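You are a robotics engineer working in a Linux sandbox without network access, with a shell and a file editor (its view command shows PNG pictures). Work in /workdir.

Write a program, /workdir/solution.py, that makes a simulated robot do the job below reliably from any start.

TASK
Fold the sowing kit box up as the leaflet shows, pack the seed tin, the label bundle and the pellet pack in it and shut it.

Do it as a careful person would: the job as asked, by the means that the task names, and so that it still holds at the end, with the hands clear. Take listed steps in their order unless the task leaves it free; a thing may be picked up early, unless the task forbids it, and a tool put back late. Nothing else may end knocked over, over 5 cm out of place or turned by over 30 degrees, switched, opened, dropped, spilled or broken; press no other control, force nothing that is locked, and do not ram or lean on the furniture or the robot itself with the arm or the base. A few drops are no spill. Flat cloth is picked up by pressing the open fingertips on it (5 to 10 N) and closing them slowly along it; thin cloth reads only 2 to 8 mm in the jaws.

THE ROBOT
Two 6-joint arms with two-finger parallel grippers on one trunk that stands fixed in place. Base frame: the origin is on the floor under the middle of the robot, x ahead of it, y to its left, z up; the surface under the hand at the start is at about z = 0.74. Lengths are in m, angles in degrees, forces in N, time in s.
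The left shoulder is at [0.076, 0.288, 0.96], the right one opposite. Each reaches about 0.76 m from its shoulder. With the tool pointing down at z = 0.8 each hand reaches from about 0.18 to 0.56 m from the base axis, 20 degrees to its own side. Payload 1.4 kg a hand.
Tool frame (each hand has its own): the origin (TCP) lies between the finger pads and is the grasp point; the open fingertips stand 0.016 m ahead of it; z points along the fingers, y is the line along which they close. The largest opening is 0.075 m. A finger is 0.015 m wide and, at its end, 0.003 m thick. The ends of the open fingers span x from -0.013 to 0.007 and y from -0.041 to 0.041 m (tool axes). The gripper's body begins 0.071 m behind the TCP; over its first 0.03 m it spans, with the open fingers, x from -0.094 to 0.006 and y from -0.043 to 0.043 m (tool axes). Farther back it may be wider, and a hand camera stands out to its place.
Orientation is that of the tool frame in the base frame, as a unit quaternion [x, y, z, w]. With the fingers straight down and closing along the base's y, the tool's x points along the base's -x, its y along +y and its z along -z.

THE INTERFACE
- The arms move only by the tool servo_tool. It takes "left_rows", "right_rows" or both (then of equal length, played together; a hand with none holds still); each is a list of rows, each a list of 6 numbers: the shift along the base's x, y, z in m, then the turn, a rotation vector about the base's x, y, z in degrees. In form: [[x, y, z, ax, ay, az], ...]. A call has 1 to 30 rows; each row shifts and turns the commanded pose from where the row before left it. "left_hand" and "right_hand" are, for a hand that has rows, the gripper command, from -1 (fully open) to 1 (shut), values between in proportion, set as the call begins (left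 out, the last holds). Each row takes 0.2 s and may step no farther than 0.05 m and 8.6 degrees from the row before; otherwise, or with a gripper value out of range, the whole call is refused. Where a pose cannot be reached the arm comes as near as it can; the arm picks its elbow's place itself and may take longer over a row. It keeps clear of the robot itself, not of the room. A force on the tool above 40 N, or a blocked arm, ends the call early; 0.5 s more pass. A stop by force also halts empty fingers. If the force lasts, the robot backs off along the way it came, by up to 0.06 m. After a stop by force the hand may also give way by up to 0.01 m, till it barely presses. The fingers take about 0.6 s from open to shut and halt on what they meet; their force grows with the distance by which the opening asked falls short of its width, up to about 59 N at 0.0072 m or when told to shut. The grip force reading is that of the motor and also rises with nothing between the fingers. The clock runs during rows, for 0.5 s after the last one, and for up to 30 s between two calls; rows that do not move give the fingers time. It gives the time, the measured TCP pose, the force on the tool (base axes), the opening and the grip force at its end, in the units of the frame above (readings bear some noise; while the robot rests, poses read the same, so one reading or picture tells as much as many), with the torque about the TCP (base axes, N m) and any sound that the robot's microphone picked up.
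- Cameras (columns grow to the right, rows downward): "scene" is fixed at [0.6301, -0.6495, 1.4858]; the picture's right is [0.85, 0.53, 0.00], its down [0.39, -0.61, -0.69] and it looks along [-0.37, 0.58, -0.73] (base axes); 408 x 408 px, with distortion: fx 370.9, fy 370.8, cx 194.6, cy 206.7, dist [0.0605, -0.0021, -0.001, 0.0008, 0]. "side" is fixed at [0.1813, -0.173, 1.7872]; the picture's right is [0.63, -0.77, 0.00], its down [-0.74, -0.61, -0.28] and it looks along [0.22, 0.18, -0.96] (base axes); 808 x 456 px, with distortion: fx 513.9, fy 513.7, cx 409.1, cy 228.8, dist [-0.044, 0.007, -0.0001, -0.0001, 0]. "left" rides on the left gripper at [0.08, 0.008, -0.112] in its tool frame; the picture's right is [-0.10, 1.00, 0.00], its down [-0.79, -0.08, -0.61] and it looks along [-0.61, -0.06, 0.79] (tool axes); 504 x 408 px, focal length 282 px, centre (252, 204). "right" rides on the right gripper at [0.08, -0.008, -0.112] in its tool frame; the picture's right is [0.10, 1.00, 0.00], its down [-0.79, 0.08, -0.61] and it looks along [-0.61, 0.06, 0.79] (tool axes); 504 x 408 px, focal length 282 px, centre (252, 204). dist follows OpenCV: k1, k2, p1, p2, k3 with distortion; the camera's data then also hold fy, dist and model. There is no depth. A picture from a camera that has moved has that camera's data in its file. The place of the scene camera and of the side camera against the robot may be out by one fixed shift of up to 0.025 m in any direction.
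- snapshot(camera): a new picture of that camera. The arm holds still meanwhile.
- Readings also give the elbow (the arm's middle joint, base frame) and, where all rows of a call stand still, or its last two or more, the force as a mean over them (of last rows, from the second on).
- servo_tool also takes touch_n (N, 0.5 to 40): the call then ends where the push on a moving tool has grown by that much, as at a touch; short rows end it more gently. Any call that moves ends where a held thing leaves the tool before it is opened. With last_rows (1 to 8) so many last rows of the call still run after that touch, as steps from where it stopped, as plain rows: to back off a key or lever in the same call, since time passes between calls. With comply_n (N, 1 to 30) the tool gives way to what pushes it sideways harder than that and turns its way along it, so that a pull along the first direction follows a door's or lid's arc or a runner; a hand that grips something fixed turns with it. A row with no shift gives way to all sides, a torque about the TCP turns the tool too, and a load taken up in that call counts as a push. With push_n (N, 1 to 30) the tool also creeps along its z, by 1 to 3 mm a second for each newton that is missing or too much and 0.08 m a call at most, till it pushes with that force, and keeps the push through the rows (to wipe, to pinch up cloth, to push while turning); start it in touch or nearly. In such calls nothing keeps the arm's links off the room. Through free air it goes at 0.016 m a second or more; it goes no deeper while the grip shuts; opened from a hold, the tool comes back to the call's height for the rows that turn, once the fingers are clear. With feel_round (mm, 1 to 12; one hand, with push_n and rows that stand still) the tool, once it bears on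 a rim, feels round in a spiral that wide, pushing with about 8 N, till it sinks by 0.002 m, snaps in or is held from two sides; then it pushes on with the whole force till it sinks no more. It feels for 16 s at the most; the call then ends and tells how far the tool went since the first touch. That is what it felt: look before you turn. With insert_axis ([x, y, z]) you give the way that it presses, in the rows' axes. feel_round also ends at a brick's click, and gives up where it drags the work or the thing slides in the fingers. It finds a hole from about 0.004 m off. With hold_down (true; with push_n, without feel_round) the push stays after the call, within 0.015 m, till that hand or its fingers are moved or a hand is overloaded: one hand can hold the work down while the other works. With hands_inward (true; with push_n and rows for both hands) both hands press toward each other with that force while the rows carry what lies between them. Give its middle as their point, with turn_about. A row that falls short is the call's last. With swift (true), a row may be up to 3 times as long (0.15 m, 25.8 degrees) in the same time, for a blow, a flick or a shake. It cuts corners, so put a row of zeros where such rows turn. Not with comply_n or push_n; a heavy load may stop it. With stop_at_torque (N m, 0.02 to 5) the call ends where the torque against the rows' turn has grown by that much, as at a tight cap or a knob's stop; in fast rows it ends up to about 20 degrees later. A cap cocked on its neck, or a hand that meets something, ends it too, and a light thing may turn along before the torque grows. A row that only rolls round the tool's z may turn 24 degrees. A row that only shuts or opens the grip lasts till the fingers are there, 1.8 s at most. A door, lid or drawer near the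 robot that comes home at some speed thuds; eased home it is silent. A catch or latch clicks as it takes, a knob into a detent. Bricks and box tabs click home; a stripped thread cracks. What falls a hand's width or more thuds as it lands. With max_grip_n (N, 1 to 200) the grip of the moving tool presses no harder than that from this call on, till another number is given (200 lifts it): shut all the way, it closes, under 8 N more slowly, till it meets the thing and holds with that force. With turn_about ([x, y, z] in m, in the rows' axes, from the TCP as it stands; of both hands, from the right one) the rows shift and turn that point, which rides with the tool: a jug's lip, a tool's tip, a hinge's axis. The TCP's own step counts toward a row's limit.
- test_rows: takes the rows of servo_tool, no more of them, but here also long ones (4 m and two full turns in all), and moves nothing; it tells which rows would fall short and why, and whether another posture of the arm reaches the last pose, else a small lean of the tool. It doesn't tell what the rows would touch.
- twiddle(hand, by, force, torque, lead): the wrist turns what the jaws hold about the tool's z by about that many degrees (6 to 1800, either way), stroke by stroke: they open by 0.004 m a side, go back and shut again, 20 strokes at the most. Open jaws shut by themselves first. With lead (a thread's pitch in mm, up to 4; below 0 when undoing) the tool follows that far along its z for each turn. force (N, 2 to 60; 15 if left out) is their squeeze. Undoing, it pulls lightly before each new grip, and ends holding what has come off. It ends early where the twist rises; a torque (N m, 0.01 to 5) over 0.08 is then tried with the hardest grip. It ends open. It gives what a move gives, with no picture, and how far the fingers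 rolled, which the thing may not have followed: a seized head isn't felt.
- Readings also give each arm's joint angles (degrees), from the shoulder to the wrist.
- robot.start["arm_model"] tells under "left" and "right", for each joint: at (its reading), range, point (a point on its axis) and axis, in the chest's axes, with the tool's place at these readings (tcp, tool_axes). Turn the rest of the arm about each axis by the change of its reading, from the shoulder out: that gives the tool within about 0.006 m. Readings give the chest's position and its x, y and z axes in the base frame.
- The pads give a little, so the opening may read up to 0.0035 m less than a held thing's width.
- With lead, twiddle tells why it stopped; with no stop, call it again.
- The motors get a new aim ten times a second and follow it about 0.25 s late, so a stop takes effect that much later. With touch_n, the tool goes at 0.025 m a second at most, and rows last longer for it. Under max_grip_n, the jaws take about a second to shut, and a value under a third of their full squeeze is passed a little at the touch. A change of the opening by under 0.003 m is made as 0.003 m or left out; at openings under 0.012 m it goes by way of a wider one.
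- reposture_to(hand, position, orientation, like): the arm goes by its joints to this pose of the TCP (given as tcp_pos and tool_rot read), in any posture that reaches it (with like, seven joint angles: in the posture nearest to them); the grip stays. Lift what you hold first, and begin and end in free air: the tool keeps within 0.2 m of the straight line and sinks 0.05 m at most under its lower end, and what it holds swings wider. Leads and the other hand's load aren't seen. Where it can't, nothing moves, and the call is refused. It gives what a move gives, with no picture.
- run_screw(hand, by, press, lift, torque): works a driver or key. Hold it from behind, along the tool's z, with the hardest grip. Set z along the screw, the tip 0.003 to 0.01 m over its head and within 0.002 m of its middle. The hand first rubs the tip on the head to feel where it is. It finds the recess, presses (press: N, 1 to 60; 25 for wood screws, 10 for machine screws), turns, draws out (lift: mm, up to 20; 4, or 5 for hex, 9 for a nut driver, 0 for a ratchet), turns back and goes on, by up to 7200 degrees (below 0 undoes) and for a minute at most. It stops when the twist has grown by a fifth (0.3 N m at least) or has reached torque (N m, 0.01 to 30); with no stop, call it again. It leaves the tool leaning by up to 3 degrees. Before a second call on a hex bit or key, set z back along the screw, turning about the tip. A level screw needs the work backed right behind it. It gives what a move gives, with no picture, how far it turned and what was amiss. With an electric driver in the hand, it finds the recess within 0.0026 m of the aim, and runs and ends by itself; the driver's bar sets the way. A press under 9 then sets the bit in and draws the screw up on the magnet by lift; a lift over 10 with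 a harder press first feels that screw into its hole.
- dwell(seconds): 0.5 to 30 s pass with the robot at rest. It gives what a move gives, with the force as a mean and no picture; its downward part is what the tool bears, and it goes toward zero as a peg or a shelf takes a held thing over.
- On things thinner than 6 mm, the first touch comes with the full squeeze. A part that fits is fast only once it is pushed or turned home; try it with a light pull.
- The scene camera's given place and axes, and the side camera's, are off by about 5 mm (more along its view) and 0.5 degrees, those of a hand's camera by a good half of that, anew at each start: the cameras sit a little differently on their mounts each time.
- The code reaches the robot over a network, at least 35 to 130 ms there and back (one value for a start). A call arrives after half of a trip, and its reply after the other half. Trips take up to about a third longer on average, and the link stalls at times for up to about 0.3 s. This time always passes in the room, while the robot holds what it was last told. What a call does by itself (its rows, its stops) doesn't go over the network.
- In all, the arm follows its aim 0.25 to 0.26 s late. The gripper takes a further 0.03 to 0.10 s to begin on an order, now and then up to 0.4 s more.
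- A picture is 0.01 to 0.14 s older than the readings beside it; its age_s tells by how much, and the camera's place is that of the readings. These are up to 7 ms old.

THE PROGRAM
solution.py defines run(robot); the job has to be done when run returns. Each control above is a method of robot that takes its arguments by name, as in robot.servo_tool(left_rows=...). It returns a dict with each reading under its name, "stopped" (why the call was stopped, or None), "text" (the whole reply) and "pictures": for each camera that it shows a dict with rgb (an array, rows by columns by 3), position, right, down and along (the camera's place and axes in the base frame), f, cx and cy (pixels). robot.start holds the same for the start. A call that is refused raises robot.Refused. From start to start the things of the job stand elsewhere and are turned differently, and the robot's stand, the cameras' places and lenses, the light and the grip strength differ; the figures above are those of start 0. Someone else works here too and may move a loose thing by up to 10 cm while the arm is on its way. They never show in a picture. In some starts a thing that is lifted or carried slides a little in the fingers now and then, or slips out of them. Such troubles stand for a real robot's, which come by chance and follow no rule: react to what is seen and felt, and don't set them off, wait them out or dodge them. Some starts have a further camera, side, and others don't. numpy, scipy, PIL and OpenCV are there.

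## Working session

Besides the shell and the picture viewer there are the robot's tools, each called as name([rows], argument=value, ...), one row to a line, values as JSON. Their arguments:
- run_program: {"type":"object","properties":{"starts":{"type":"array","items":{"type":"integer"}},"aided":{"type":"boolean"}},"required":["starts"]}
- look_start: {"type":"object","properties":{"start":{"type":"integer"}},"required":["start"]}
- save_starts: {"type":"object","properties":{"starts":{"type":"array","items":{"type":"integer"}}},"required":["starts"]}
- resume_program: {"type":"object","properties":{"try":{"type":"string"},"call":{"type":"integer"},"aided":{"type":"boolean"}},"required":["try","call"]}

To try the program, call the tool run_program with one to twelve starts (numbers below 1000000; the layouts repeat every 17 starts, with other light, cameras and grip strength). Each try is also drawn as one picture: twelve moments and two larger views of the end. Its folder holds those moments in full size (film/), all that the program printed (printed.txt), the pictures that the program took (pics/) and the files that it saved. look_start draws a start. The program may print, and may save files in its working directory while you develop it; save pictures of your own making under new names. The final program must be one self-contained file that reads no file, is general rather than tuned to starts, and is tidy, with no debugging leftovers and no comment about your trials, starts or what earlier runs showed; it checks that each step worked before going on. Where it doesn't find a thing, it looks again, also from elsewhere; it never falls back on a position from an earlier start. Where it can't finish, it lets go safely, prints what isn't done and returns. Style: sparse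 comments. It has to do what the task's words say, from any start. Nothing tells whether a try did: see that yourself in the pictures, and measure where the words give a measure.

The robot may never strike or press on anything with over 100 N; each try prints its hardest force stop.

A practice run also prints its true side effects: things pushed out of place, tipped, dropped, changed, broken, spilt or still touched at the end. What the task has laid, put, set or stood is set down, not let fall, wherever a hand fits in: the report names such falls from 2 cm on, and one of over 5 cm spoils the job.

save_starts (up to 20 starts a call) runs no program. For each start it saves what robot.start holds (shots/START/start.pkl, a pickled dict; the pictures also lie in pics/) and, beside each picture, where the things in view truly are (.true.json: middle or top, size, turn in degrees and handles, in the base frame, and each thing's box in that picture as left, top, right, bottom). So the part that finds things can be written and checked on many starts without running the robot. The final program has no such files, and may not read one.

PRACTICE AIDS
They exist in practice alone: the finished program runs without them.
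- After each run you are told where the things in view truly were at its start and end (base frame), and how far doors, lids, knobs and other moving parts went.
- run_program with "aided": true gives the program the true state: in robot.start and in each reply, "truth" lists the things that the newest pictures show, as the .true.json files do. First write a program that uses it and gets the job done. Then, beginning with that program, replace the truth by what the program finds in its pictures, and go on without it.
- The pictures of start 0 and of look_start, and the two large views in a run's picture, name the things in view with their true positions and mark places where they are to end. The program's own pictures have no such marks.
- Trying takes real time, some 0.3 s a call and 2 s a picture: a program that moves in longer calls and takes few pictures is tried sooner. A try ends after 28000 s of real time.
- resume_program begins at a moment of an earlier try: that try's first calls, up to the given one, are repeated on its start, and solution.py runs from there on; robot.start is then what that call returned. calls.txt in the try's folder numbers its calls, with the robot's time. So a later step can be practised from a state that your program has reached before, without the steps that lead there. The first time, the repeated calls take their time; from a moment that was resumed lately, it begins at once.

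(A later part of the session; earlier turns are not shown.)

```bash
cd /workdir; sed -n 70,110p /tmp/src_094/i_look.py; cat /tmp/src_094/j_main.py; for d in runs/093_start*; do echo $d; grep -i -n "click\|squeez" $d/printed.txt | head -4; done
```

```text
        self.box, self.calibrated = self.eyes.calibrate(views, [self.box]), True

    def look(self, changed=(), loose=()):
        """Finds the box, these creases and the things anew."""
        self.let_go()
        self.taken = None
        names = list(changed) + list(loose) or list(PANELS)
        corners = np.vstack([self.box.corners(n) for c in names for n in family(c)])
        target = (corners.min(0) + corners.max(0)) / 2
        views = []
        for hand in sorted(HANDS, key=lambda h: self.arms.pose(h)[0][2]):
            views.append(self.view(hand, target, 125 * SIDE[hand], 52, 0.4))
        self.relocate(self.eyes.track(views, self.box, list(changed), list(loose)))
        if self.box.angles['front wall'] > 80:
            self.box = self.box.bent(ROLLED)
        else:
            self.arms.clicks = 0
        wall, lid = self.box.angles['back wall'], self.box.angles['lid']
        if wall > SPRUNG_BACK and wall + lid < 150:
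            self.box = self.box.but(back_wall=SPRUNG_BACK, lid=wall + lid - SPRUNG_BACK)
        self.note_items(views, leeway=0.024)

    def search(self, name):
        """Looks all over the table for a thing."""
        for hand, x, y, heading in (('right', 0.5, -0.2, 0), ('right', 0.4, -0.25, 80), ('right', 0.62, -0.15, -40), ('right', 0.35, -0.1, -80),
                                    ('left', 0.45, 0.2, 0), ('left', 0.4, 0.35, 80), ('left', 0.55, 0.05, -60)):
            self.park(OTHER[hand])
            self.note_items([self.view(hand, vec(x, y, TABLE), 180, 90 - 70 * (x - 0.2), 0.45, heading)])
            if name in self.items:
                return

    def go_home(self):
        if self.box.angles['front wall'] > 80:
            return self.tow(self.home)
        flat = [n for n in self.box.flat() if n != 'wall top']
        spots = [s for n, s in DRAG_SPOTS if n in flat and self.on_table(vec(self.box.world(vec(*s, 0)), self.home.world(vec(*s, 0)))).min() > 0.012]
        self.shift(self.home, spots)

    def astray(self):
        return max(abs(self.box.x - self.home.x) / 0.008, abs(self.box.y - self.home.y) / 0.018, abs(wrap(self.box.yaw - self.home.yaw)) / 3.5)

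    def ears(self, end, least, *arguments):
        for word in HANDS:
            name = f'{word} {end} ear'
            if self.box.angles[name] < (least if self.tries[f'turn the {name} in'] < 3 else 62):
                yield f'turn the {name} in', functools.partial(self.fold_ear, name, *arguments), [name], [f'{word} side']

    def too_low(self, name, way):
        """Whether no finger gets under a flap as it lies, or has just failed to."""
        return self.box.angles[name] < (18 if self.doing == f'fold the {name} {way}' else 11)

    def steps(self):
        """What is still to do, in order: what it is called, the action, the creases it changes and those it may stir."""
        a, do = self.box.angles, functools.partial
        sides = [('left', -1), ('right', 1)]
        walls = ['left side', 'right side']
        rolled = a['front wall'] > 80
        flat = bool(a['back wall'] + a['lid'] < 12)
        if a['back wall'] + a['lid'] > 166 and a['lid flap'] > 45:
            return
        for name in SIZES:
            if name not in self.items and not self.calibrated and self.tries[f'find the {name}'] < 2:
                yield f'find the {name}', do(self.search, name), None, None
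        for name, item in self.items.items():
            if flat and not (rolled and self.packed(name)) and self.in_the_way(item):
                yield f'put the {name} aside', do(self.put_aside, name), [], []
        crowded = any(slab_gap(item.points(), self.box.slabs(), 0.03) < 0.025 for item in self.items.values() if not self.packed(item.name))
        if self.astray() > (1 if crowded or not self.calibrated else 1.6 if rolled else 3) * max(self.slides - 2, 1):
            yield 'slide the box within reach', self.go_home, [], []
        if not self.calibrated:
            yield 'measure the blank', self.calibrate, None, None
        if not rolled:
            for name in walls:
                if self.too_low(name, 'up'):
                    yield f'lift the {name}', do(self.lift_edge, name, [0, 0.03, -0.03]), [name], []
            for word, s in sides:
                name, holds = f'{word} side', [(s * x, y) for y in (0.03, -0.03, 0.06, -0.06, 0.1, -0.1) for x in (-0.01, -0.04)]
                if a[name] < (40 if max(a[f'{word} front ear'], a[f'{word} back ear']) > 30 else 86 if self.tries[f'fold the {name} up'] < 3 else 65):
                    yield f'fold the {name} up', do(self.fold_over, name, 168, [0, 0.03, -0.03], holds, 12), family(name), []
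            if sum(a[name] for name in FRONT) < 11:
                yield 'lift the inner wall', do(self.lift_edge, 'inner wall', [0, 0.02, -0.02]), ['inner wall'], FRONT[:1]
            yield from self.ears('front', 62, 155, [(0, 0.06), (0, 0.1), (0, 0.15), (0, 0.2)])
            yield from self.ears('back', 82, 160, [(0, -0.1), (0, -0.15)] if a['front wall'] < 10 else FLOOR, 20)
            down = a['front wall'] < 30 and a['wall top'] + a['inner wall'] < 75
            for name in walls:
                if name not in self.righted and (a[name] < 78 or not down):
                    yield f'push the {name} upright', do(self.right_side, name, INSIDE + [(0, 0.1), (0, 0.15)]), [], family(name)
            if down:
                yield 'fold the front wall up', do(self.raise_front, INSIDE), ['front wall', 'inner wall'], walls
            yield 'roll the front wall over the ears', do(self.roll_front, INSIDE), FRONT, walls
        if self.arms.clicks < 2 and self.tries['click the tabs home'] < 4:
            yield 'click the tabs home', self.seat_front, FRONT, []
        floor = [(*self.box.local(item.place)[:2], CARD + item.size[2]) for item in self.items.values() if self.packed(item.name)] or FLOOR
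        if a['back wall'] < 15:
            yield from self.ears('back', 80, 160, floor + [(0, 0.18)] * flat, 20)
        if flat:
            for word, s in sides:
                name = f'{word} lid wing'
                if self.too_low(name, 'in'):
                    yield f'lift the {name}', do(self.lift_edge, name, [-s * 0.013, s * 0.012]), [name], []
            if self.too_low('lid flap', 'in'):
                yield 'lift the lid flap', do(self.lift_edge, 'lid flap', [0, 0.02, -0.02]), ['lid flap'], []
            for word, s in sides:
                name, holds = f'{word} lid wing', [(s * x, y) for y in (0.135, 0.16, 0.11) for x in (-0.06, -0.035, 0)]
                if a[name] < 90:
                    yield f'fold the {name} in', do(self.fold_over, name, 176, [-s * 0.013, s * 0.012], holds, 12), [name], []
            if a['lid flap'] < 45:
                yield 'fold the lid flap in', do(self.fold_over, 'lid flap', 120, [0, 0.03, -0.03], [(0, 0.14), (0, 0.16), (0, 0.11)]), ['lid flap'], []
            yield 'lift the lid', do(self.lift_lid, floor), ['back wall', 'lid'], ['lid flap']
        failures = self.tries['shut the lid']
        if self.tries['crease the lid flap'] < (failures + 2 if a['lid flap'] < 42 else failures // 4):
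            yield 'crease the lid flap', do(self.crease_flap, floor), ['back wall', 'lid', 'lid flap'], []
        if max(a['back wall'], a['lid']) < 22 or not self.tries['fold the back wall up']:
            yield 'fold the back wall up', do(self.raise_back, floor), ['back wall', 'lid'], ['lid flap']
        for name in SIZES:
            if name not in self.items:
                yield f'find the {name}', do(self.search, name), None, None
            if not self.packed(name):
                yield f'pack the {name}', do(self.pack, name), [], []
        yield 'shut the lid', self.shut_lid, ['back wall', 'lid', 'lid flap'], []

    def recover(self):
        """Lets go of whatever the hands hold and takes them up out of the way."""
        arms = self.arms
        arms.fleeing, self.holder = True, None
        for hand in HANDS:
            with contextlib.suppress(Trouble):
                q = arms.joints(hand)
                p, R = fk(hand, q)
                arms.move(hand, q, step=0.02)
                if arms.reading[hand + '_grip_force'] > 4 and arms.width(hand) > 0.002:
                    if self.taken and p[2] > TABLE + 0.02:
                        with contextlib.suppress(Trouble):
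                            arms.move(hand, moved(hand, q, (TABLE + 0.012 - p[2]) * EZ), step=0.005, touch_n=6)
                        q = arms.joints(hand)
                    arms.jaws(hand, min(arms.width(hand) + (0.012 if self.taken else 0.045), WIDE))
                if p[2] < TABLE + 0.12:
                    back = moved(hand, q, -0.05 * R[:, 2])
                    arms.move(hand, [back, moved(hand, back, 0.05 * EZ)], step=0.015)
        for hand in HANDS:
            with contextlib.suppress(Trouble):
                self.park(hand)
        arms.fleeing = False

    def persist(self, action, *arguments):
        for self.attempt in (1, 2, 3):
            try:
                return action(*arguments)
            except Trouble as trouble:
                say('TROUBLE', trouble)
                if self.attempt == 3:
                    raise
                self.recover()

    def work(self):
        self.persist(self.survey)
        tries = self.tries
        while step := next(self.steps(), None):
            self.doing, action, changed, loose = step
            tries[self.doing] += 1
            self.slides = self.slides + 1 if action == self.go_home else 0
            if tries[self.doing] > (30 if self.slides else 12):
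                raise Trouble('every try failed')
            self.attempt = 1 if self.slides else tries[self.doing]
            say('STEP', self.doing, tries[self.doing])
            try:
                action()
            except OutOfReach as trouble:
                say('REACH', trouble)
                if self.astray() < 1:
                    self.home = self.homes()[tries[self.doing] % 5]
                changed, loose = [], []
                try:
                    self.go_home()
                except Trouble:
                    self.recover()
            except Trouble as trouble:
                say('TROUBLE', trouble)
                self.recover()
            if changed is not None:
                self.persist(self.look, changed, loose)
        for hand in HANDS:
            self.park(hand)


def run(robot):
    job = Job(robot)
    try:
        job.work()
    except Trouble as trouble:
        job.recover()
        print(f'Not done: could not {job.doing} ({trouble}), nor what follows it.')
runs/093_start107
runs/093_start108
runs/093_start109
runs/093_start110
runs/093_start111
runs/093_start112
runs/093_start113
runs/093_start114
runs/093_start115
runs/093_start116
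runs/093_start117
runs/093_start118
```

```bash
cd /workdir; cp -r src /tmp/src_ctx22; cp /tmp/src_094/*.py src/; cp /tmp/clean_b_094.py solution.py; python dev/build.py /tmp/rebuilt.py; cmp /tmp/rebuilt.py solution.py && echo "rebuilt identical"; grep -n "open(\|truth\|say(\|pickle\|np.load\|imwrite" solution.py | head; grep -n "#" solution.py | head -20; grep -n "print(" solution.py
```

```text
2230 lines, longest 199
rebuilt identical
25:# An arm's build: the place and axes of its shoulder, and what its joints truly are where they read zero.
729:            # Whatever an arm's errors, its readings are about right straight ahead of its shoulder.
979:# Ways to pinch a flat flap, tried in turn: added roll in degrees, grip, and how much farther in the inner finger is set.
1505:        # The fingertips creep toward the robot as they come to bear, and the inner one must stay short of the crease.
2229:        print(f'Not done: could not {job.doing} ({trouble}), nor what follows it.')
```

run_program(starts=[131,132,133,134,135,136,137,138,139,140,141,142])

```text
start 131: the program ran to its end; ended at 1592 s after 909 calls; force stops 0; side effects: none; picture: runs/106_start131/film.png
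truly, at the start (base frame, m): sowing kit box middle [0.374, 0.121, 0.741], turned 2.0 degrees; seed tin middle [0.378, -0.208, 0.75], turned -127.0 degrees; sowing kit box inside top [0.374, 0.122, 0.743], turned 2.0 degrees; label bundle middle [0.566, -0.202, 0.749], turned 37.0 degrees; pellet pack middle [0.691, -0.197, 0.75], turned 155.0 degrees; sowing kit box left side middle [0.269, 0.118, 0.741], turned to -0.0 degrees (shut 90.0, open 0.0); sowing kit box left front ear middle [0.272, 0.015, 0.741], turned to -0.0 degrees (shut 90.0, open 0.0); sowing kit box front wall middle [0.377, 0.02, 0.741], turned to -0.0 degrees (shut 90.0, open 0.0); sowing kit box wall top middle [0.378, -0.008, 0.741], turned to -0.0 degrees (shut 90.0, open 0.0); sowing kit box left back ear middle [0.266, 0.218, 0.741], turned to 0.0 degrees (shut 90.0, open 0.0); sowing kit box inner wall middle [0.379, -0.035, 0.741], turned to 0.0 degrees (shut 90.0, open 0.0); sowing kit box back wall middle [0.372, 0.221, 0.741], turned to -0.0 degrees (shut 90.0, open 0.0); sowing kit box right side middle [0.48, 0.123, 0.741], turned to -0.0 degrees (shut 90.0, open 0.0); sowing kit box right front ear middle [0.483, 0.021, 0.741], turned to -0.0 degrees (shut 90.0, open 0.0); sowing kit box right back ear middle [0.477, 0.224, 0.741], turned to 0.0 degrees (shut 90.0, open 0.0); sowing kit box left lid wing middle [0.274, 0.317, 0.741], turned to 0.0 degrees (shut 90.0, open 0.0)
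truly, at the end (base frame, m): sowing kit box middle [0.386, -0.066, 0.741], turned 0.0 degrees; seed tin middle [0.348, -0.081, 0.753], turned -135.0 degrees; sowing kit box inside top [0.386, -0.064, 0.743], turned 0.0 degrees; label bundle middle [0.375, -0.021, 0.752], turned 1.0 degrees; pellet pack middle [0.409, -0.084, 0.753], turned -90.0 degrees; sowing kit box wall top middle [0.386, -0.139, 0.79], turned to 79.9 degrees (shut 90.0, open 0.0); sowing kit box front wall middle [0.386, -0.143, 0.766], turned to 89.5 degrees (shut 90.0, open 0.0); sowing kit box left front ear middle [0.334, -0.139, 0.765], turned to 89.6 degrees (shut 90.0, open 0.0); sowing kit box inner wall middle [0.386, -0.136, 0.767], turned to 99.2 degrees (shut 90.0, open 0.0); sowing kit box lid flap middle [0.386, -0.131, 0.767], turned to 86.7 degrees (shut 90.0, open 0.0); sowing kit box right front ear middle [0.438, -0.139, 0.765], turned to 89.6 degrees (shut 90.0, open 0.0); sowing kit box lid middle [0.386, -0.059, 0.788], turned to 93.2 degrees (shut 90.0, open 0.0); sowing kit box left lid wing middle [0.313, -0.062, 0.77], turned to 103.1 degrees (shut 90.0, open 0.0); sowing kit box left side middle [0.305, -0.066, 0.766], turned to 91.5 degrees (shut 90.0, open 0.0); sowing kit box right lid wing middle [0.459, -0.062, 0.77], turned to 103.3 degrees (shut 90.0, open 0.0); sowing kit box right side middle [0.467, -0.066, 0.766], turned to 91.5 degrees (shut 90.0, open 0.0)
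truly, parts that move: sowing kit box left side turns from 90 (shut) to 0 (open) degrees: -0 at the start, -0 to 161.7 on the way, 91.5 at the end; sowing kit box left front ear turns from 90 (shut) to 0 (open) degrees: -0 at the start, -75.2 to 159.8 on the way, 89.6 at the end; sowing kit box front wall turns from 90 (shut) to 0 (open) degrees: -0 at the start, -3 to 90.6 on the way, 89.5 at the end; sowing kit box wall top turns from 90 (shut) to 0 (open) degrees: -0 at the start, -0.6 to 98.4 on the way, 79.9 at the end; sowing kit box left back ear turns from 90 (shut) to 0 (open) degrees: 0 at the start, -75.7 to 161.6 on the way, 96.1 at the end; sowing kit box inner wall turns from 90 (shut) to 0 (open) degrees: 0 at the start, 0 to 110.6 on the way, 99.2 at the end; sowing kit box back wall turns from 90 (shut) to 0 (open) degrees: -0 at the start, -0.9 to 91 on the way, 88 at the end; sowing kit box right side turns from 90 (shut) to 0 (open) degrees: -0 at the start, -0 to 162.2 on the way, 91.5 at the end

start 132: the program ran to its end; ended at 1754 s after 941 calls; force stops 0; side effects: none; picture: runs/106_start132/film.png
truly, at the start (base frame, m): sowing kit box middle [0.459, 0.148, 0.741], turned 18.0 degrees; seed tin middle [0.531, -0.086, 0.75], turned 12.0 degrees; sowing kit box inside top [0.459, 0.15, 0.743], turned 18.0 degrees; label bundle middle [0.753, -0.137, 0.749], turned -131.0 degrees; pellet pack middle [0.559, -0.287, 0.75], turned -12.0 degrees; sowing kit box left side middle [0.359, 0.115, 0.741], turned to 0.0 degrees (shut 90.0, open 0.0); sowing kit box left front ear middle [0.391, 0.018, 0.741], turned to -0.0 degrees (shut 90.0, open 0.0); sowing kit box left back ear middle [0.327, 0.21, 0.741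], turned to 0.0 degrees (shut 90.0, open 0.0); sowing kit box front wall middle [0.491, 0.053, 0.741], turned to -0.0 degrees (shut 90.0, open 0.0); sowing kit box wall top middle [0.5, 0.027, 0.741], turned to -0.0 degrees (shut 90.0, open 0.0); sowing kit box back wall middle [0.427, 0.244, 0.741], turned to -0.0 degrees (shut 90.0, open 0.0); sowing kit box inner wall middle [0.508, 0.001, 0.741], turned to 0.0 degrees (shut 90.0, open 0.0); sowing kit box left lid wing middle [0.306, 0.307, 0.741], turned to 0.0 degrees (shut 90.0, open 0.0); sowing kit box right side middle [0.559, 0.182, 0.741], turned to -0.0 degrees (shut 90.0, open 0.0); sowing kit box lid middle [0.397, 0.335, 0.741], turned to -0.0 degrees (shut 90.0, open 0.0); sowing kit box right front ear middle [0.592, 0.085, 0.741], turned to -0.0 degrees (shut 90.0, open 0.0)
truly, at the end (base frame, m): sowing kit box middle [0.421, -0.039, 0.741], turned 0.0 degrees; seed tin middle [0.389, -0.055, 0.753], turned 25.0 degrees; sowing kit box inside top [0.421, -0.037, 0.743], turned 0.0 degrees; label bundle middle [0.418, 0.012, 0.752], turned -180.0 degrees; pellet pack middle [0.449, -0.057, 0.753], turned 92.0 degrees; sowing kit box wall top middle [0.422, -0.113, 0.79], turned to 87.2 degrees (shut 90.0, open 0.0); sowing kit box left front ear middle [0.37, -0.113, 0.765], turned to 89.6 degrees (shut 90.0, open 0.0); sowing kit box front wall middle [0.422, -0.116, 0.766], turned to 89.4 degrees (shut 90.0, open 0.0); sowing kit box inner wall middle [0.422, -0.109, 0.766], turned to 91.9 degrees (shut 90.0, open 0.0); sowing kit box lid flap middle [0.422, -0.104, 0.764], turned to 84.9 degrees (shut 90.0, open 0.0); sowing kit box right front ear middle [0.474, -0.112, 0.766], turned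 to 89.6 degrees (shut 90.0, open 0.0); sowing kit box lid middle [0.421, -0.032, 0.786], turned to 94.8 degrees (shut 90.0, open 0.0); sowing kit box left side middle [0.34, -0.04, 0.766], turned to 91.6 degrees (shut 90.0, open 0.0); sowing kit box left lid wing middle [0.348, -0.035, 0.768], turned to 103.1 degrees (shut 90.0, open 0.0); sowing kit box back wall middle [0.421, 0.038, 0.766], turned to 87.8 degrees (shut 90.0, open 0.0); sowing kit box left back ear middle [0.367, 0.032, 0.765], turned to 93.0 degrees (shut 90.0, open 0.0)
truly, parts that move: sowing kit box left side turns from 90 (shut) to 0 (open) degrees: 0 at the start, 0 to 161.6 on the way, 91.6 at the end; sowing kit box left front ear turns from 90 (shut) to 0 (open) degrees: -0 at the start, -75.2 to 160.2 on the way, 89.6 at the end; sowing kit box left back ear turns from 90 (shut) to 0 (open) degrees: 0 at the start, -75.6 to 163.1 on the way, 93 at the end; sowing kit box front wall turns from 90 (shut) to 0 (open) degrees: -0 at the start, -2.1 to 90.7 on the way, 89.4 at the end; sowing kit box wall top turns from 90 (shut) to 0 (open) degrees: -0 at the start, -0.7 to 89 on the way, 87.2 at the end; sowing kit box back wall turns from 90 (shut) to 0 (open) degrees: -0 at the start, -1.2 to 90.8 on the way, 87.8 at the end; sowing kit box inner wall turns from 90 (shut) to 0 (open) degrees: 0 at the start, 0 to 110.6 on the way, 91.9 at the end; sowing kit box left lid wing turns from 90 (shut) to 0 (open) degrees: 0 at the start, 0 to 172 on the way, 103.1 at the end

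start 133: the program ran to its end; ended at 1594 s after 868 calls; force stops 0; side effects: none; picture: runs/106_start133/film.png
truly, at the start (base frame, m): sowing kit box middle [0.335, 0.244, 0.741], turned 11.0 degrees; seed tin middle [0.469, 0.04, 0.75], turned 39.0 degrees; sowing kit box inside top [0.335, 0.245, 0.743], turned 11.0 degrees; label bundle middle [0.56, 0.085, 0.749], turned 89.0 degrees; pellet pack middle [0.301, -0.016, 0.75], turned 167.0 degrees; sowing kit box left side middle [0.231, 0.223, 0.741], turned to -0.0 degrees (shut 90.0, open 0.0); sowing kit box back wall middle [0.316, 0.342, 0.741], turned to -0.0 degrees (shut 90.0, open 0.0); sowing kit box left back ear middle [0.212, 0.322, 0.741], turned to 0.0 degrees (shut 90.0, open 0.0); sowing kit box front wall middle [0.355, 0.145, 0.741], turned to -0.0 degrees (shut 90.0, open 0.0); sowing kit box right side middle [0.439, 0.264, 0.741], turned to -0.0 degrees (shut 90.0, open 0.0); sowing kit box left front ear middle [0.251, 0.123, 0.741], turned to -0.0 degrees (shut 90.0, open 0.0); sowing kit box wall top middle [0.36, 0.118, 0.741], turned to -0.0 degrees (shut 90.0, open 0.0); sowing kit box right back ear middle [0.419, 0.362, 0.741], turned to 0.0 degrees (shut 90.0, open 0.0); sowing kit box inner wall middle [0.365, 0.091, 0.741], turned to 0.0 degrees (shut 90.0, open 0.0); sowing kit box right front ear middle [0.458, 0.163, 0.741], turned to -0.0 degrees (shut 90.0, open 0.0); sowing kit box lid middle [0.297, 0.436, 0.741], turned to 0.0 degrees (shut 90.0, open 0.0)
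truly, at the end (base frame, m): sowing kit box middle [0.381, -0.062, 0.741], turned 0.0 degrees; seed tin middle [0.345, -0.075, 0.753], turned 51.0 degrees; sowing kit box inside top [0.381, -0.06, 0.743], turned 0.0 degrees; label bundle middle [0.386, -0.017, 0.752], turned -180.0 degrees; pellet pack middle [0.403, -0.073, 0.753], turned -90.0 degrees; sowing kit box wall top middle [0.381, -0.135, 0.79], turned to 79.2 degrees (shut 90.0, open 0.0); sowing kit box front wall middle [0.381, -0.139, 0.766], turned to 89.5 degrees (shut 90.0, open 0.0); sowing kit box left front ear middle [0.329, -0.136, 0.765], turned to 89.6 degrees (shut 90.0, open 0.0); sowing kit box inner wall middle [0.381, -0.132, 0.767], turned to 99.8 degrees (shut 90.0, open 0.0); sowing kit box right front ear middle [0.433, -0.135, 0.766], turned to 89.6 degrees (shut 90.0, open 0.0); sowing kit box lid flap middle [0.381, -0.127, 0.763], turned to 85.0 degrees (shut 90.0, open 0.0); sowing kit box lid middle [0.381, -0.055, 0.786], turned to 94.8 degrees (shut 90.0, open 0.0); sowing kit box left side middle [0.3, -0.062, 0.766], turned to 91.5 degrees (shut 90.0, open 0.0); sowing kit box left lid wing middle [0.308, -0.058, 0.768], turned to 103.1 degrees (shut 90.0, open 0.0); sowing kit box right side middle [0.462, -0.062, 0.766], turned to 89.8 degrees (shut 90.0, open 0.0); sowing kit box right lid wing middle [0.453, -0.057, 0.768], turned to 103.1 degrees (shut 90.0, open 0.0)
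truly, parts that move: sowing kit box left side turns from 90 (shut) to 0 (open) degrees: -0 at the start, -0 to 161.1 on the way, 91.5 at the end; sowing kit box back wall turns from 90 (shut) to 0 (open) degrees: -0 at the start, -1.1 to 90.9 on the way, 87.8 at the end; sowing kit box left back ear turns from 90 (shut) to 0 (open) degrees: 0 at the start, -73.8 to 164.1 on the way, 93.2 at the end; sowing kit box front wall turns from 90 (shut) to 0 (open) degrees: -0 at the start, -0.7 to 90.6 on the way, 89.5 at the end; sowing kit box right side turns from 90 (shut) to 0 (open) degrees: -0 at the start, -0 to 151.5 on the way, 89.8 at the end; sowing kit box left front ear turns from 90 (shut) to 0 (open) degrees: -0 at the start, -73.4 to 155.7 on the way, 89.6 at the end; sowing kit box wall top turns from 90 (shut) to 0 (open) degrees: -0 at the start, -0.7 to 97 on the way, 79.2 at the end; sowing kit box right back ear turns from 90 (shut) to 0 (open) degrees: 0 at the start, -41.4 to 166.6 on the way, 92.8 at the end

start 134: the program ran to its end; ended at 1479 s after 835 calls; force stops 0; side effects: none; picture: runs/106_start134/film.png
truly, at the start (base frame, m): sowing kit box middle [0.383, 0.103, 0.741], turned -13.0 degrees; seed tin middle [0.293, -0.179, 0.75], turned -11.0 degrees; sowing kit box inside top [0.383, 0.105, 0.743], turned -13.0 degrees; label bundle middle [0.535, -0.165, 0.749], turned -136.0 degrees; pellet pack middle [0.424, -0.254, 0.75], turned 29.0 degrees; sowing kit box left side middle [0.28, 0.128, 0.741], turned to -0.0 degrees (shut 90.0, open 0.0); sowing kit box front wall middle [0.359, 0.005, 0.741], turned to -0.0 degrees (shut 90.0, open 0.0); sowing kit box left front ear middle [0.256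, 0.028, 0.741], turned to -0.0 degrees (shut 90.0, open 0.0); sowing kit box wall top middle [0.353, -0.022, 0.741], turned to -0.0 degrees (shut 90.0, open 0.0); sowing kit box inner wall middle [0.347, -0.048, 0.741], turned to 0.0 degrees (shut 90.0, open 0.0); sowing kit box back wall middle [0.406, 0.201, 0.741], turned to -0.0 degrees (shut 90.0, open 0.0); sowing kit box left back ear middle [0.303, 0.225, 0.741], turned to 0.0 degrees (shut 90.0, open 0.0); sowing kit box right side middle [0.485, 0.079, 0.741], turned to -0.0 degrees (shut 90.0, open 0.0); sowing kit box right front ear middle [0.462, -0.021, 0.741], turned to -0.0 degrees (shut 90.0, open 0.0); sowing kit box right back ear middle [0.508, 0.176, 0.741], turned to 0.0 degrees (shut 90.0, open 0.0); sowing kit box lid middle [0.428, 0.294, 0.741], turned to 0.0 degrees (shut 90.0, open 0.0)
truly, at the end (base frame, m): sowing kit box middle [0.38, -0.065, 0.741], turned -3.0 degrees; seed tin middle [0.34, -0.079, 0.753], turned -13.0 degrees; sowing kit box inside top [0.38, -0.063, 0.743], turned -3.0 degrees; label bundle middle [0.381, -0.031, 0.752], turned 178.0 degrees; pellet pack middle [0.4, -0.083, 0.753], turned 87.0 degrees; sowing kit box wall top middle [0.376, -0.138, 0.79], turned to 79.1 degrees (shut 90.0, open 0.0); sowing kit box front wall middle [0.376, -0.142, 0.766], turned to 89.5 degrees (shut 90.0, open 0.0); sowing kit box inner wall middle [0.376, -0.135, 0.767], turned to 99.9 degrees (shut 90.0, open 0.0); sowing kit box right front ear middle [0.428, -0.141, 0.765], turned to 89.6 degrees (shut 90.0, open 0.0); sowing kit box lid flap middle [0.377, -0.13, 0.767], turned to 86.2 degrees (shut 90.0, open 0.0); sowing kit box lid middle [0.38, -0.058, 0.788],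 turned to 93.6 degrees (shut 90.0, open 0.0); sowing kit box left lid wing middle [0.308, -0.057, 0.77], turned to 103.1 degrees (shut 90.0, open 0.0); sowing kit box left side middle [0.299, -0.061, 0.766], turned to 91.5 degrees (shut 90.0, open 0.0); sowing kit box right lid wing middle [0.453, -0.065, 0.77], turned to 103.1 degrees (shut 90.0, open 0.0); sowing kit box right side middle [0.461, -0.069, 0.766], turned to 91.4 degrees (shut 90.0, open 0.0); leaflet middle [0.675, 0.167, 0.873], turned -99.0 degrees
truly, parts that move: sowing kit box left side turns from 90 (shut) to 0 (open) degrees: -0 at the start, -0 to 162.1 on the way, 91.5 at the end; sowing kit box front wall turns from 90 (shut) to 0 (open) degrees: -0 at the start, -1.9 to 90.6 on the way, 89.5 at the end; sowing kit box left front ear turns from 90 (shut) to 0 (open) degrees: -0 at the start, -76.9 to 160.9 on the way, 89.6 at the end; sowing kit box wall top turns from 90 (shut) to 0 (open) degrees: -0 at the start, -0.5 to 97.1 on the way, 79.1 at the end; sowing kit box inner wall turns from 90 (shut) to 0 (open) degrees: 0 at the start, 0 to 111.4 on the way, 99.9 at the end; sowing kit box back wall turns from 90 (shut) to 0 (open) degrees: -0 at the start, -1.3 to 91.3 on the way, 87.7 at the end; sowing kit box left back ear turns from 90 (shut) to 0 (open) degrees: 0 at the start, -77.3 to 157.9 on the way, 92.9 at the end; sowing kit box right side turns from 90 (shut) to 0 (open) degrees: -0 at the start, -0 to 156.7 on the way, 91.4 at the end

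start 135: the program ran to its end; ended at 1576 s after 873 calls; force stops 0; side effects: none; picture: runs/106_start135/film.png
truly, at the start (base frame, m): sowing kit box middle [0.342, 0.128, 0.741], turned 167.0 degrees; seed tin middle [0.546, -0.12, 0.75], turned -90.0 degrees; sowing kit box inside top [0.342, 0.126, 0.743], turned 167.0 degrees; label bundle middle [0.344, -0.275, 0.749], turned 112.0 degrees; pellet pack middle [0.564, -0.232, 0.75], turned 14.0 degrees; sowing kit box right side middle [0.239, 0.152, 0.741], turned to -0.0 degrees (shut 90.0, open 0.0); sowing kit box back wall middle [0.319, 0.03, 0.741], turned to -0.0 degrees (shut 90.0, open 0.0); sowing kit box front wall middle [0.365, 0.226, 0.741], turned to -0.0 degrees (shut 90.0, open 0.0); sowing kit box right back ear middle [0.217, 0.054, 0.741], turned to 0.0 degrees (shut 90.0, open 0.0); sowing kit box right front ear middle [0.263, 0.252, 0.741], turned to -0.0 degrees (shut 90.0, open 0.0); sowing kit box lid flap middle [0.277, -0.152, 0.741], turned to 0.0 degrees (shut 90.0, open 0.0); sowing kit box left side middle [0.445, 0.104, 0.741], turned to -0.0 degrees (shut 90.0, open 0.0); sowing kit box wall top middle [0.371, 0.253, 0.741], turned to -0.0 degrees (shut 90.0, open 0.0); sowing kit box lid middle [0.298, -0.063, 0.741], turned to 0.0 degrees (shut 90.0, open 0.0); sowing kit box inner wall middle [0.377, 0.279, 0.741], turned to 0.0 degrees (shut 90.0, open 0.0); sowing kit box left back ear middle [0.422, 0.007, 0.741], turned to 0.0 degrees (shut 90.0, open 0.0)
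truly, at the end (base frame, m): sowing kit box middle [0.382, 0.057, 0.741], turned 178.0 degrees; seed tin middle [0.345, 0.068, 0.753], turned -139.0 degrees; label bundle middle [0.37, 0.016, 0.752], turned 178.0 degrees; pellet pack middle [0.403, 0.087, 0.753], turned 88.0 degrees; sowing kit box wall top middle [0.385, 0.13, 0.79], turned to 80.2 degrees (shut 90.0, open 0.0); sowing kit box lid flap middle [0.385, 0.122, 0.783], turned to 90.5 degrees (shut 90.0, open 0.0); sowing kit box front wall middle [0.385, 0.134, 0.766], turned to 89.5 degrees (shut 90.0, open 0.0); sowing kit box right front ear middle [0.333, 0.132, 0.765], turned to 89.6 degrees (shut 90.0, open 0.0); sowing kit box inner wall middle [0.385, 0.127, 0.767], turned to 98.8 degrees (shut 90.0, open 0.0); sowing kit box left front ear middle [0.437, 0.128, 0.765], turned to 89.6 degrees (shut 90.0, open 0.0); sowing kit box lid middle [0.382, 0.049, 0.796], turned to 87.6 degrees (shut 90.0, open 0.0); sowing kit box right lid wing middle [0.309, 0.056, 0.779], turned to 103.1 degrees (shut 90.0, open 0.0); sowing kit box right side middle [0.301, 0.06, 0.766], turned to 91.5 degrees (shut 90.0, open 0.0); sowing kit box left lid wing middle [0.455, 0.051, 0.779], turned to 103.3 degrees (shut 90.0, open 0.0); sowing kit box left side middle [0.463, 0.054, 0.766], turned to 91.5 degrees (shut 90.0, open 0.0); leaflet middle [0.682, 0.152, 0.873], turned -88.0 degrees
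truly, parts that move: sowing kit box right side turns from 90 (shut) to 0 (open) degrees: -0 at the start, -0 to 161.7 on the way, 91.5 at the end; sowing kit box back wall turns from 90 (shut) to 0 (open) degrees: -0 at the start, -1.5 to 91.2 on the way, 87 at the end; sowing kit box front wall turns from 90 (shut) to 0 (open) degrees: -0 at the start, -8 to 90.7 on the way, 89.5 at the end; sowing kit box right back ear turns from 90 (shut) to 0 (open) degrees: 0 at the start, -75.9 to 161.9 on the way, 89.6 at the end; sowing kit box right front ear turns from 90 (shut) to 0 (open) degrees: -0 at the start, -75.5 to 160 on the way, 89.6 at the end; sowing kit box lid flap turns from 90 (shut) to 0 (open) degrees: 0 at the start, 0 to 121.2 on the way, 90.5 at the end; sowing kit box left side turns from 90 (shut) to 0 (open) degrees: -0 at the start, -0 to 161.9 on the way, 91.5 at the end; sowing kit box wall top turns from 90 (shut) to 0 (open) degrees: -0 at the start, -0.8 to 97.9 on the way, 80.2 at the end

start 136: the program ran to its end; ended at 1919 s after 1115 calls; force stops 0; side effects: none; picture: runs/106_start136/film.png
truly, at the start (base frame, m): sowing kit box middle [0.406, 0.093, 0.741], turned 16.0 degrees; seed tin middle [0.613, -0.158, 0.75], turned 118.0 degrees; sowing kit box inside top [0.406, 0.094, 0.743], turned 16.0 degrees; label bundle middle [0.431, -0.2, 0.749], turned -17.0 degrees; pellet pack middle [0.342, -0.332, 0.75], turned -178.0 degrees; sowing kit box left side middle [0.305, 0.063, 0.741], turned to -0.0 degrees (shut 90.0, open 0.0); sowing kit box left back ear middle [0.277, 0.159, 0.741], turned to 0.0 degrees (shut 90.0, open 0.0); sowing kit box left front ear middle [0.334, -0.036, 0.741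], turned to -0.0 degrees (shut 90.0, open 0.0); sowing kit box back wall middle [0.378, 0.189, 0.741], turned to -0.0 degrees (shut 90.0, open 0.0); sowing kit box front wall middle [0.435, -0.004, 0.741], turned to -0.0 degrees (shut 90.0, open 0.0); sowing kit box left lid wing middle [0.258, 0.257, 0.741], turned to 0.0 degrees (shut 90.0, open 0.0); sowing kit box wall top middle [0.442, -0.03, 0.741], turned to -0.0 degrees (shut 90.0, open 0.0); sowing kit box inner wall middle [0.45, -0.056, 0.741], turned to 0.0 degrees (shut 90.0, open 0.0); sowing kit box lid middle [0.351, 0.281, 0.741], turned to 0.0 degrees (shut 90.0, open 0.0); sowing kit box right side middle [0.508, 0.122, 0.741], turned to -0.0 degrees (shut 90.0, open 0.0); sowing kit box right back ear middle [0.479, 0.218, 0.741], turned to 0.0 degrees (shut 90.0, open 0.0)
truly, at the end (base frame, m): sowing kit box middle [0.386, -0.039, 0.741], turned -2.0 degrees; seed tin middle [0.414, -0.057, 0.753], turned 95.0 degrees; sowing kit box inside top [0.386, -0.037, 0.743], turned -2.0 degrees; label bundle middle [0.372, -0.004, 0.752], turned -1.0 degrees; pellet pack middle [0.353, -0.059, 0.753], turned -92.0 degrees; sowing kit box wall top middle [0.384, -0.112, 0.79], turned to 79.9 degrees (shut 90.0, open 0.0); sowing kit box front wall middle [0.384, -0.116, 0.766], turned to 89.5 degrees (shut 90.0, open 0.0); sowing kit box inner wall middle [0.384, -0.109, 0.767], turned to 99.1 degrees (shut 90.0, open 0.0); sowing kit box left front ear middle [0.332, -0.111, 0.765], turned to 89.6 degrees (shut 90.0, open 0.0); sowing kit box lid flap middle [0.384, -0.104, 0.767], turned to 86.0 degrees (shut 90.0, open 0.0); sowing kit box lid middle [0.386, -0.032, 0.788], turned to 93.7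 degrees (shut 90.0, open 0.0); leaflet middle [0.672, 0.172, 0.873], turned -79.0 degrees; sowing kit box left side middle [0.305, -0.036, 0.766], turned to 91.4 degrees (shut 90.0, open 0.0); sowing kit box left lid wing middle [0.313, -0.032, 0.77], turned to 102.4 degrees (shut 90.0, open 0.0); sowing kit box back wall middle [0.389, 0.039, 0.766], turned to 87.6 degrees (shut 90.0, open 0.0); sowing kit box right lid wing middle [0.459, -0.037, 0.77], turned to 102.1 degrees (shut 90.0, open 0.0)
truly, parts that move: sowing kit box left side turns from 90 (shut) to 0 (open) degrees: -0 at the start, -0 to 161.9 on the way, 91.4 at the end; sowing kit box left back ear turns from 90 (shut) to 0 (open) degrees: 0 at the start, -76.7 to 150.8 on the way, 90 at the end; sowing kit box left front ear turns from 90 (shut) to 0 (open) degrees: -0 at the start, -76.3 to 159 on the way, 89.6 at the end; sowing kit box back wall turns from 90 (shut) to 0 (open) degrees: -0 at the start, -1 to 91 on the way, 87.6 at the end; sowing kit box front wall turns from 90 (shut) to 0 (open) degrees: -0 at the start, -2.2 to 90.7 on the way, 89.5 at the end; sowing kit box left lid wing turns from 90 (shut) to 0 (open) degrees: 0 at the start, 0 to 172 on the way, 102.4 at the end; sowing kit box wall top turns from 90 (shut) to 0 (open) degrees: -0 at the start, -0.6 to 97.4 on the way, 79.9 at the end; sowing kit box inner wall turns from 90 (shut) to 0 (open) degrees: 0 at the start, 0 to 110.9 on the way, 99.1 at the end

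start 137: the program ran to its end; ended at 1595 s after 889 calls; force stops 0; side effects: none; picture: runs/106_start137/film.png
truly, at the start (base frame, m): sowing kit box middle [0.385, 0.115, 0.741], turned 43.0 degrees; seed tin middle [0.519, -0.279, 0.75], turned 110.0 degrees; sowing kit box inside top [0.384, 0.116, 0.743], turned 43.0 degrees; label bundle middle [0.606, -0.052, 0.749], turned 156.0 degrees; pellet pack middle [0.474, -0.129, 0.75], turned -116.0 degrees; sowing kit box back wall middle [0.317, 0.189, 0.741], turned to -0.0 degrees (shut 90.0, open 0.0); sowing kit box right back ear middle [0.394, 0.26, 0.741], turned to 0.0 degrees (shut 90.0, open 0.0); sowing kit box right side middle [0.463, 0.187, 0.741], turned to -0.0 degrees (shut 90.0, open 0.0); sowing kit box left front ear middle [0.378, -0.032, 0.741], turned to -0.0 degrees (shut 90.0, open 0.0); sowing kit box left back ear middle [0.24, 0.117, 0.741], turned to 0.0 degrees (shut 90.0, open 0.0); sowing kit box lid middle [0.252, 0.259, 0.741], turned to -0.0 degrees (shut 90.0, open 0.0); sowing kit box left side middle [0.308, 0.043, 0.741], turned to 0.0 degrees (shut 90.0, open 0.0); sowing kit box right lid wing middle [0.32, 0.326, 0.741], turned to 0.0 degrees (shut 90.0, open 0.0); sowing kit box front wall middle [0.454, 0.041, 0.741], turned to -0.0 degrees (shut 90.0, open 0.0); sowing kit box left lid wing middle [0.18, 0.196, 0.741], turned to 0.0 degrees (shut 90.0, open 0.0); sowing kit box right front ear middle [0.532, 0.112, 0.741], turned to -0.0 degrees (shut 90.0, open 0.0)
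truly, at the end (base frame, m): sowing kit box middle [0.38, -0.032, 0.741], turned 5.0 degrees; seed tin middle [0.341, -0.05, 0.753], turned 99.0 degrees; sowing kit box inside top [0.38, -0.03, 0.743], turned 5.0 degrees; label bundle middle [0.37, 0.019, 0.752], turned -176.0 degrees; sowing kit box wall top middle [0.386, -0.105, 0.79], turned to 79.6 degrees (shut 90.0, open 0.0); sowing kit box left front ear middle [0.334, -0.109, 0.765], turned to 89.6 degrees (shut 90.0, open 0.0); sowing kit box front wall middle [0.386, -0.109, 0.766], turned to 89.5 degrees (shut 90.0, open 0.0); sowing kit box inner wall middle [0.386, -0.101, 0.767], turned to 99.4 degrees (shut 90.0, open 0.0); sowing kit box lid flap middle [0.385, -0.097, 0.763], turned to 84.8 degrees (shut 90.0, open 0.0); sowing kit box right front ear middle [0.437, -0.101, 0.765], turned to 89.6 degrees (shut 90.0, open 0.0); sowing kit box back wall middle [0.374, 0.045, 0.766], turned to 87.7 degrees (shut 90.0, open 0.0); sowing kit box right back ear middle [0.428, 0.044, 0.765], turned to 92.0 degrees (shut 90.0, open 0.0); sowing kit box left back ear middle [0.32, 0.035, 0.765], turned to 92.5 degrees (shut 90.0, open 0.0); sowing kit box lid middle [0.379, -0.025, 0.786], turned to 94.9 degrees (shut 90.0, open 0.0); sowing kit box left side middle [0.299, -0.038, 0.766], turned to 91.6 degrees (shut 90.0, open 0.0); sowing kit box left lid wing middle [0.307, -0.033, 0.768], turned to 101.8 degrees (shut 90.0, open 0.0)
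truly, parts that move: sowing kit box back wall turns from 90 (shut) to 0 (open) degrees: -0 at the start, -1.4 to 90.8 on the way, 87.7 at the end; sowing kit box right back ear turns from 90 (shut) to 0 (open) degrees: 0 at the start, -77.2 to 159.2 on the way, 92 at the end; sowing kit box right side turns from 90 (shut) to 0 (open) degrees: -0 at the start, -0 to 160.4 on the way, 91.5 at the end; sowing kit box left front ear turns from 90 (shut) to 0 (open) degrees: -0 at the start, -72.2 to 156.7 on the way, 89.6 at the end; sowing kit box left back ear turns from 90 (shut) to 0 (open) degrees: 0 at the start, -72.6 to 163.5 on the way, 92.5 at the end; sowing kit box lid turns from 90 (shut) to 0 (open) degrees: -0 at the start, -0.5 to 94.9 on the way, 94.9 at the end; sowing kit box left side turns from 90 (shut) to 0 (open) degrees: 0 at the start, 0 to 160.8 on the way, 91.6 at the end; sowing kit box right lid wing turns from 90 (shut) to 0 (open) degrees: 0 at the start, 0 to 172 on the way, 103.4 at the end

start 138: the program ran to its end; ended at 1874 s after 1099 calls; force stops 1, the hardest at 40 N; side effects: none; picture: runs/106_start138/film.png
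truly, at the start (base frame, m): sowing kit box middle [0.368, 0.241, 0.741], turned -3.0 degrees; seed tin middle [0.505, -0.062, 0.75], turned -78.0 degrees; sowing kit box inside top [0.368, 0.243, 0.743], turned -3.0 degrees; label bundle middle [0.299, -0.031, 0.749], turned 66.0 degrees; pellet pack middle [0.428, -0.035, 0.75], turned 77.0 degrees; sowing kit box left side middle [0.262, 0.247, 0.741], turned to -0.0 degrees (shut 90.0, open 0.0); sowing kit box left back ear middle [0.269, 0.348, 0.741], turned to 0.0 degrees (shut 90.0, open 0.0); sowing kit box back wall middle [0.374, 0.342, 0.741], turned to -0.0 degrees (shut 90.0, open 0.0); sowing kit box left front ear middle [0.256, 0.145, 0.741], turned to -0.0 degrees (shut 90.0, open 0.0); sowing kit box front wall middle [0.362, 0.14, 0.741], turned to -0.0 degrees (shut 90.0, open 0.0); sowing kit box wall top middle [0.36, 0.113, 0.741], turned to -0.0 degrees (shut 90.0, open 0.0); sowing kit box right side middle [0.473, 0.235, 0.741], turned to -0.0 degrees (shut 90.0, open 0.0); sowing kit box inner wall middle [0.359, 0.086, 0.741], turned to 0.0 degrees (shut 90.0, open 0.0); sowing kit box left lid wing middle [0.285, 0.446, 0.741], turned to 0.0 degrees (shut 90.0, open 0.0); sowing kit box lid middle [0.38, 0.437, 0.741], turned to 0.0 degrees (shut 90.0, open 0.0); sowing kit box right back ear middle [0.479, 0.335, 0.741], turned to 0.0 degrees (shut 90.0, open 0.0)
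truly, at the end (base frame, m): sowing kit box middle [0.387, -0.036, 0.741], turned 2.0 degrees; seed tin middle [0.418, -0.053, 0.753], turned -67.0 degrees; sowing kit box inside top [0.387, -0.035, 0.743], turned 2.0 degrees; label bundle middle [0.264, -0.279, 0.749], turned 0.0 degrees; pellet pack middle [0.401, -0.293, 0.75], turned -1.0 degrees; sowing kit box lid flap middle [0.38, 0.189, 0.883], turned to 44.7 degrees (shut 90.0, open 0.0); sowing kit box lid middle [0.382, 0.132, 0.818], turned to 0.0 degrees (shut 90.0, open 0.0); sowing kit box left lid wing middle [0.309, 0.121, 0.834], turned to 103.2 degrees (shut 90.0, open 0.0); sowing kit box right lid wing middle [0.455, 0.125, 0.834], turned to 103.4 degrees (shut 90.0, open 0.0); sowing kit box wall top middle [0.39, -0.11, 0.79], turned to 79.6 degrees (shut 90.0, open 0.0); sowing kit box front wall middle [0.39, -0.113, 0.766], turned to 89.5 degrees (shut 90.0, open 0.0); sowing kit box left front ear middle [0.338, -0.111, 0.765], turned to 89.6 degrees (shut 90.0, open 0.0); sowing kit box inner wall middle [0.39, -0.106, 0.767], turned to 99.5 degrees (shut 90.0, open 0.0); sowing kit box right front ear middle [0.442, -0.108, 0.765], turned to 89.6 degrees (shut 90.0, open 0.0); sowing kit box back wall middle [0.384, 0.059, 0.757], turned to 39.8 degrees (shut 90.0, open 0.0); sowing kit box left side middle [0.307, -0.039, 0.766], turned to 91.5 degrees (shut 90.0, open 0.0)
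truly, parts that move: sowing kit box left side turns from 90 (shut) to 0 (open) degrees: -0 at the start, -0 to 162.1 on the way, 91.5 at the end; sowing kit box left back ear turns from 90 (shut) to 0 (open) degrees: 0 at the start, -77.3 to 156.6 on the way, 93.8 at the end; sowing kit box back wall turns from 90 (shut) to 0 (open) degrees: -0 at the start, -1.3 to 91 on the way, 39.8 at the end; sowing kit box left front ear turns from 90 (shut) to 0 (open) degrees: -0 at the start, -76.9 to 159.6 on the way, 89.6 at the end; sowing kit box front wall turns from 90 (shut) to 0 (open) degrees: -0 at the start, -11.6 to 90.9 on the way, 89.5 at the end; sowing kit box wall top turns from 90 (shut) to 0 (open) degrees: -0 at the start, -0.7 to 97.6 on the way, 79.6 at the end; sowing kit box right side turns from 90 (shut) to 0 (open) degrees: -0 at the start, -0 to 152.9 on the way, 91.4 at the end; sowing kit box inner wall turns from 90 (shut) to 0 (open) degrees: 0 at the start, 0 to 110 on the way, 99.5 at the end
Not done: could not pack the label bundle (every try failed), nor what follows it.

start 139: the program ran to its end; ended at 1570 s after 871 calls; force stops 0; side effects: none; picture: runs/106_start139/film.png
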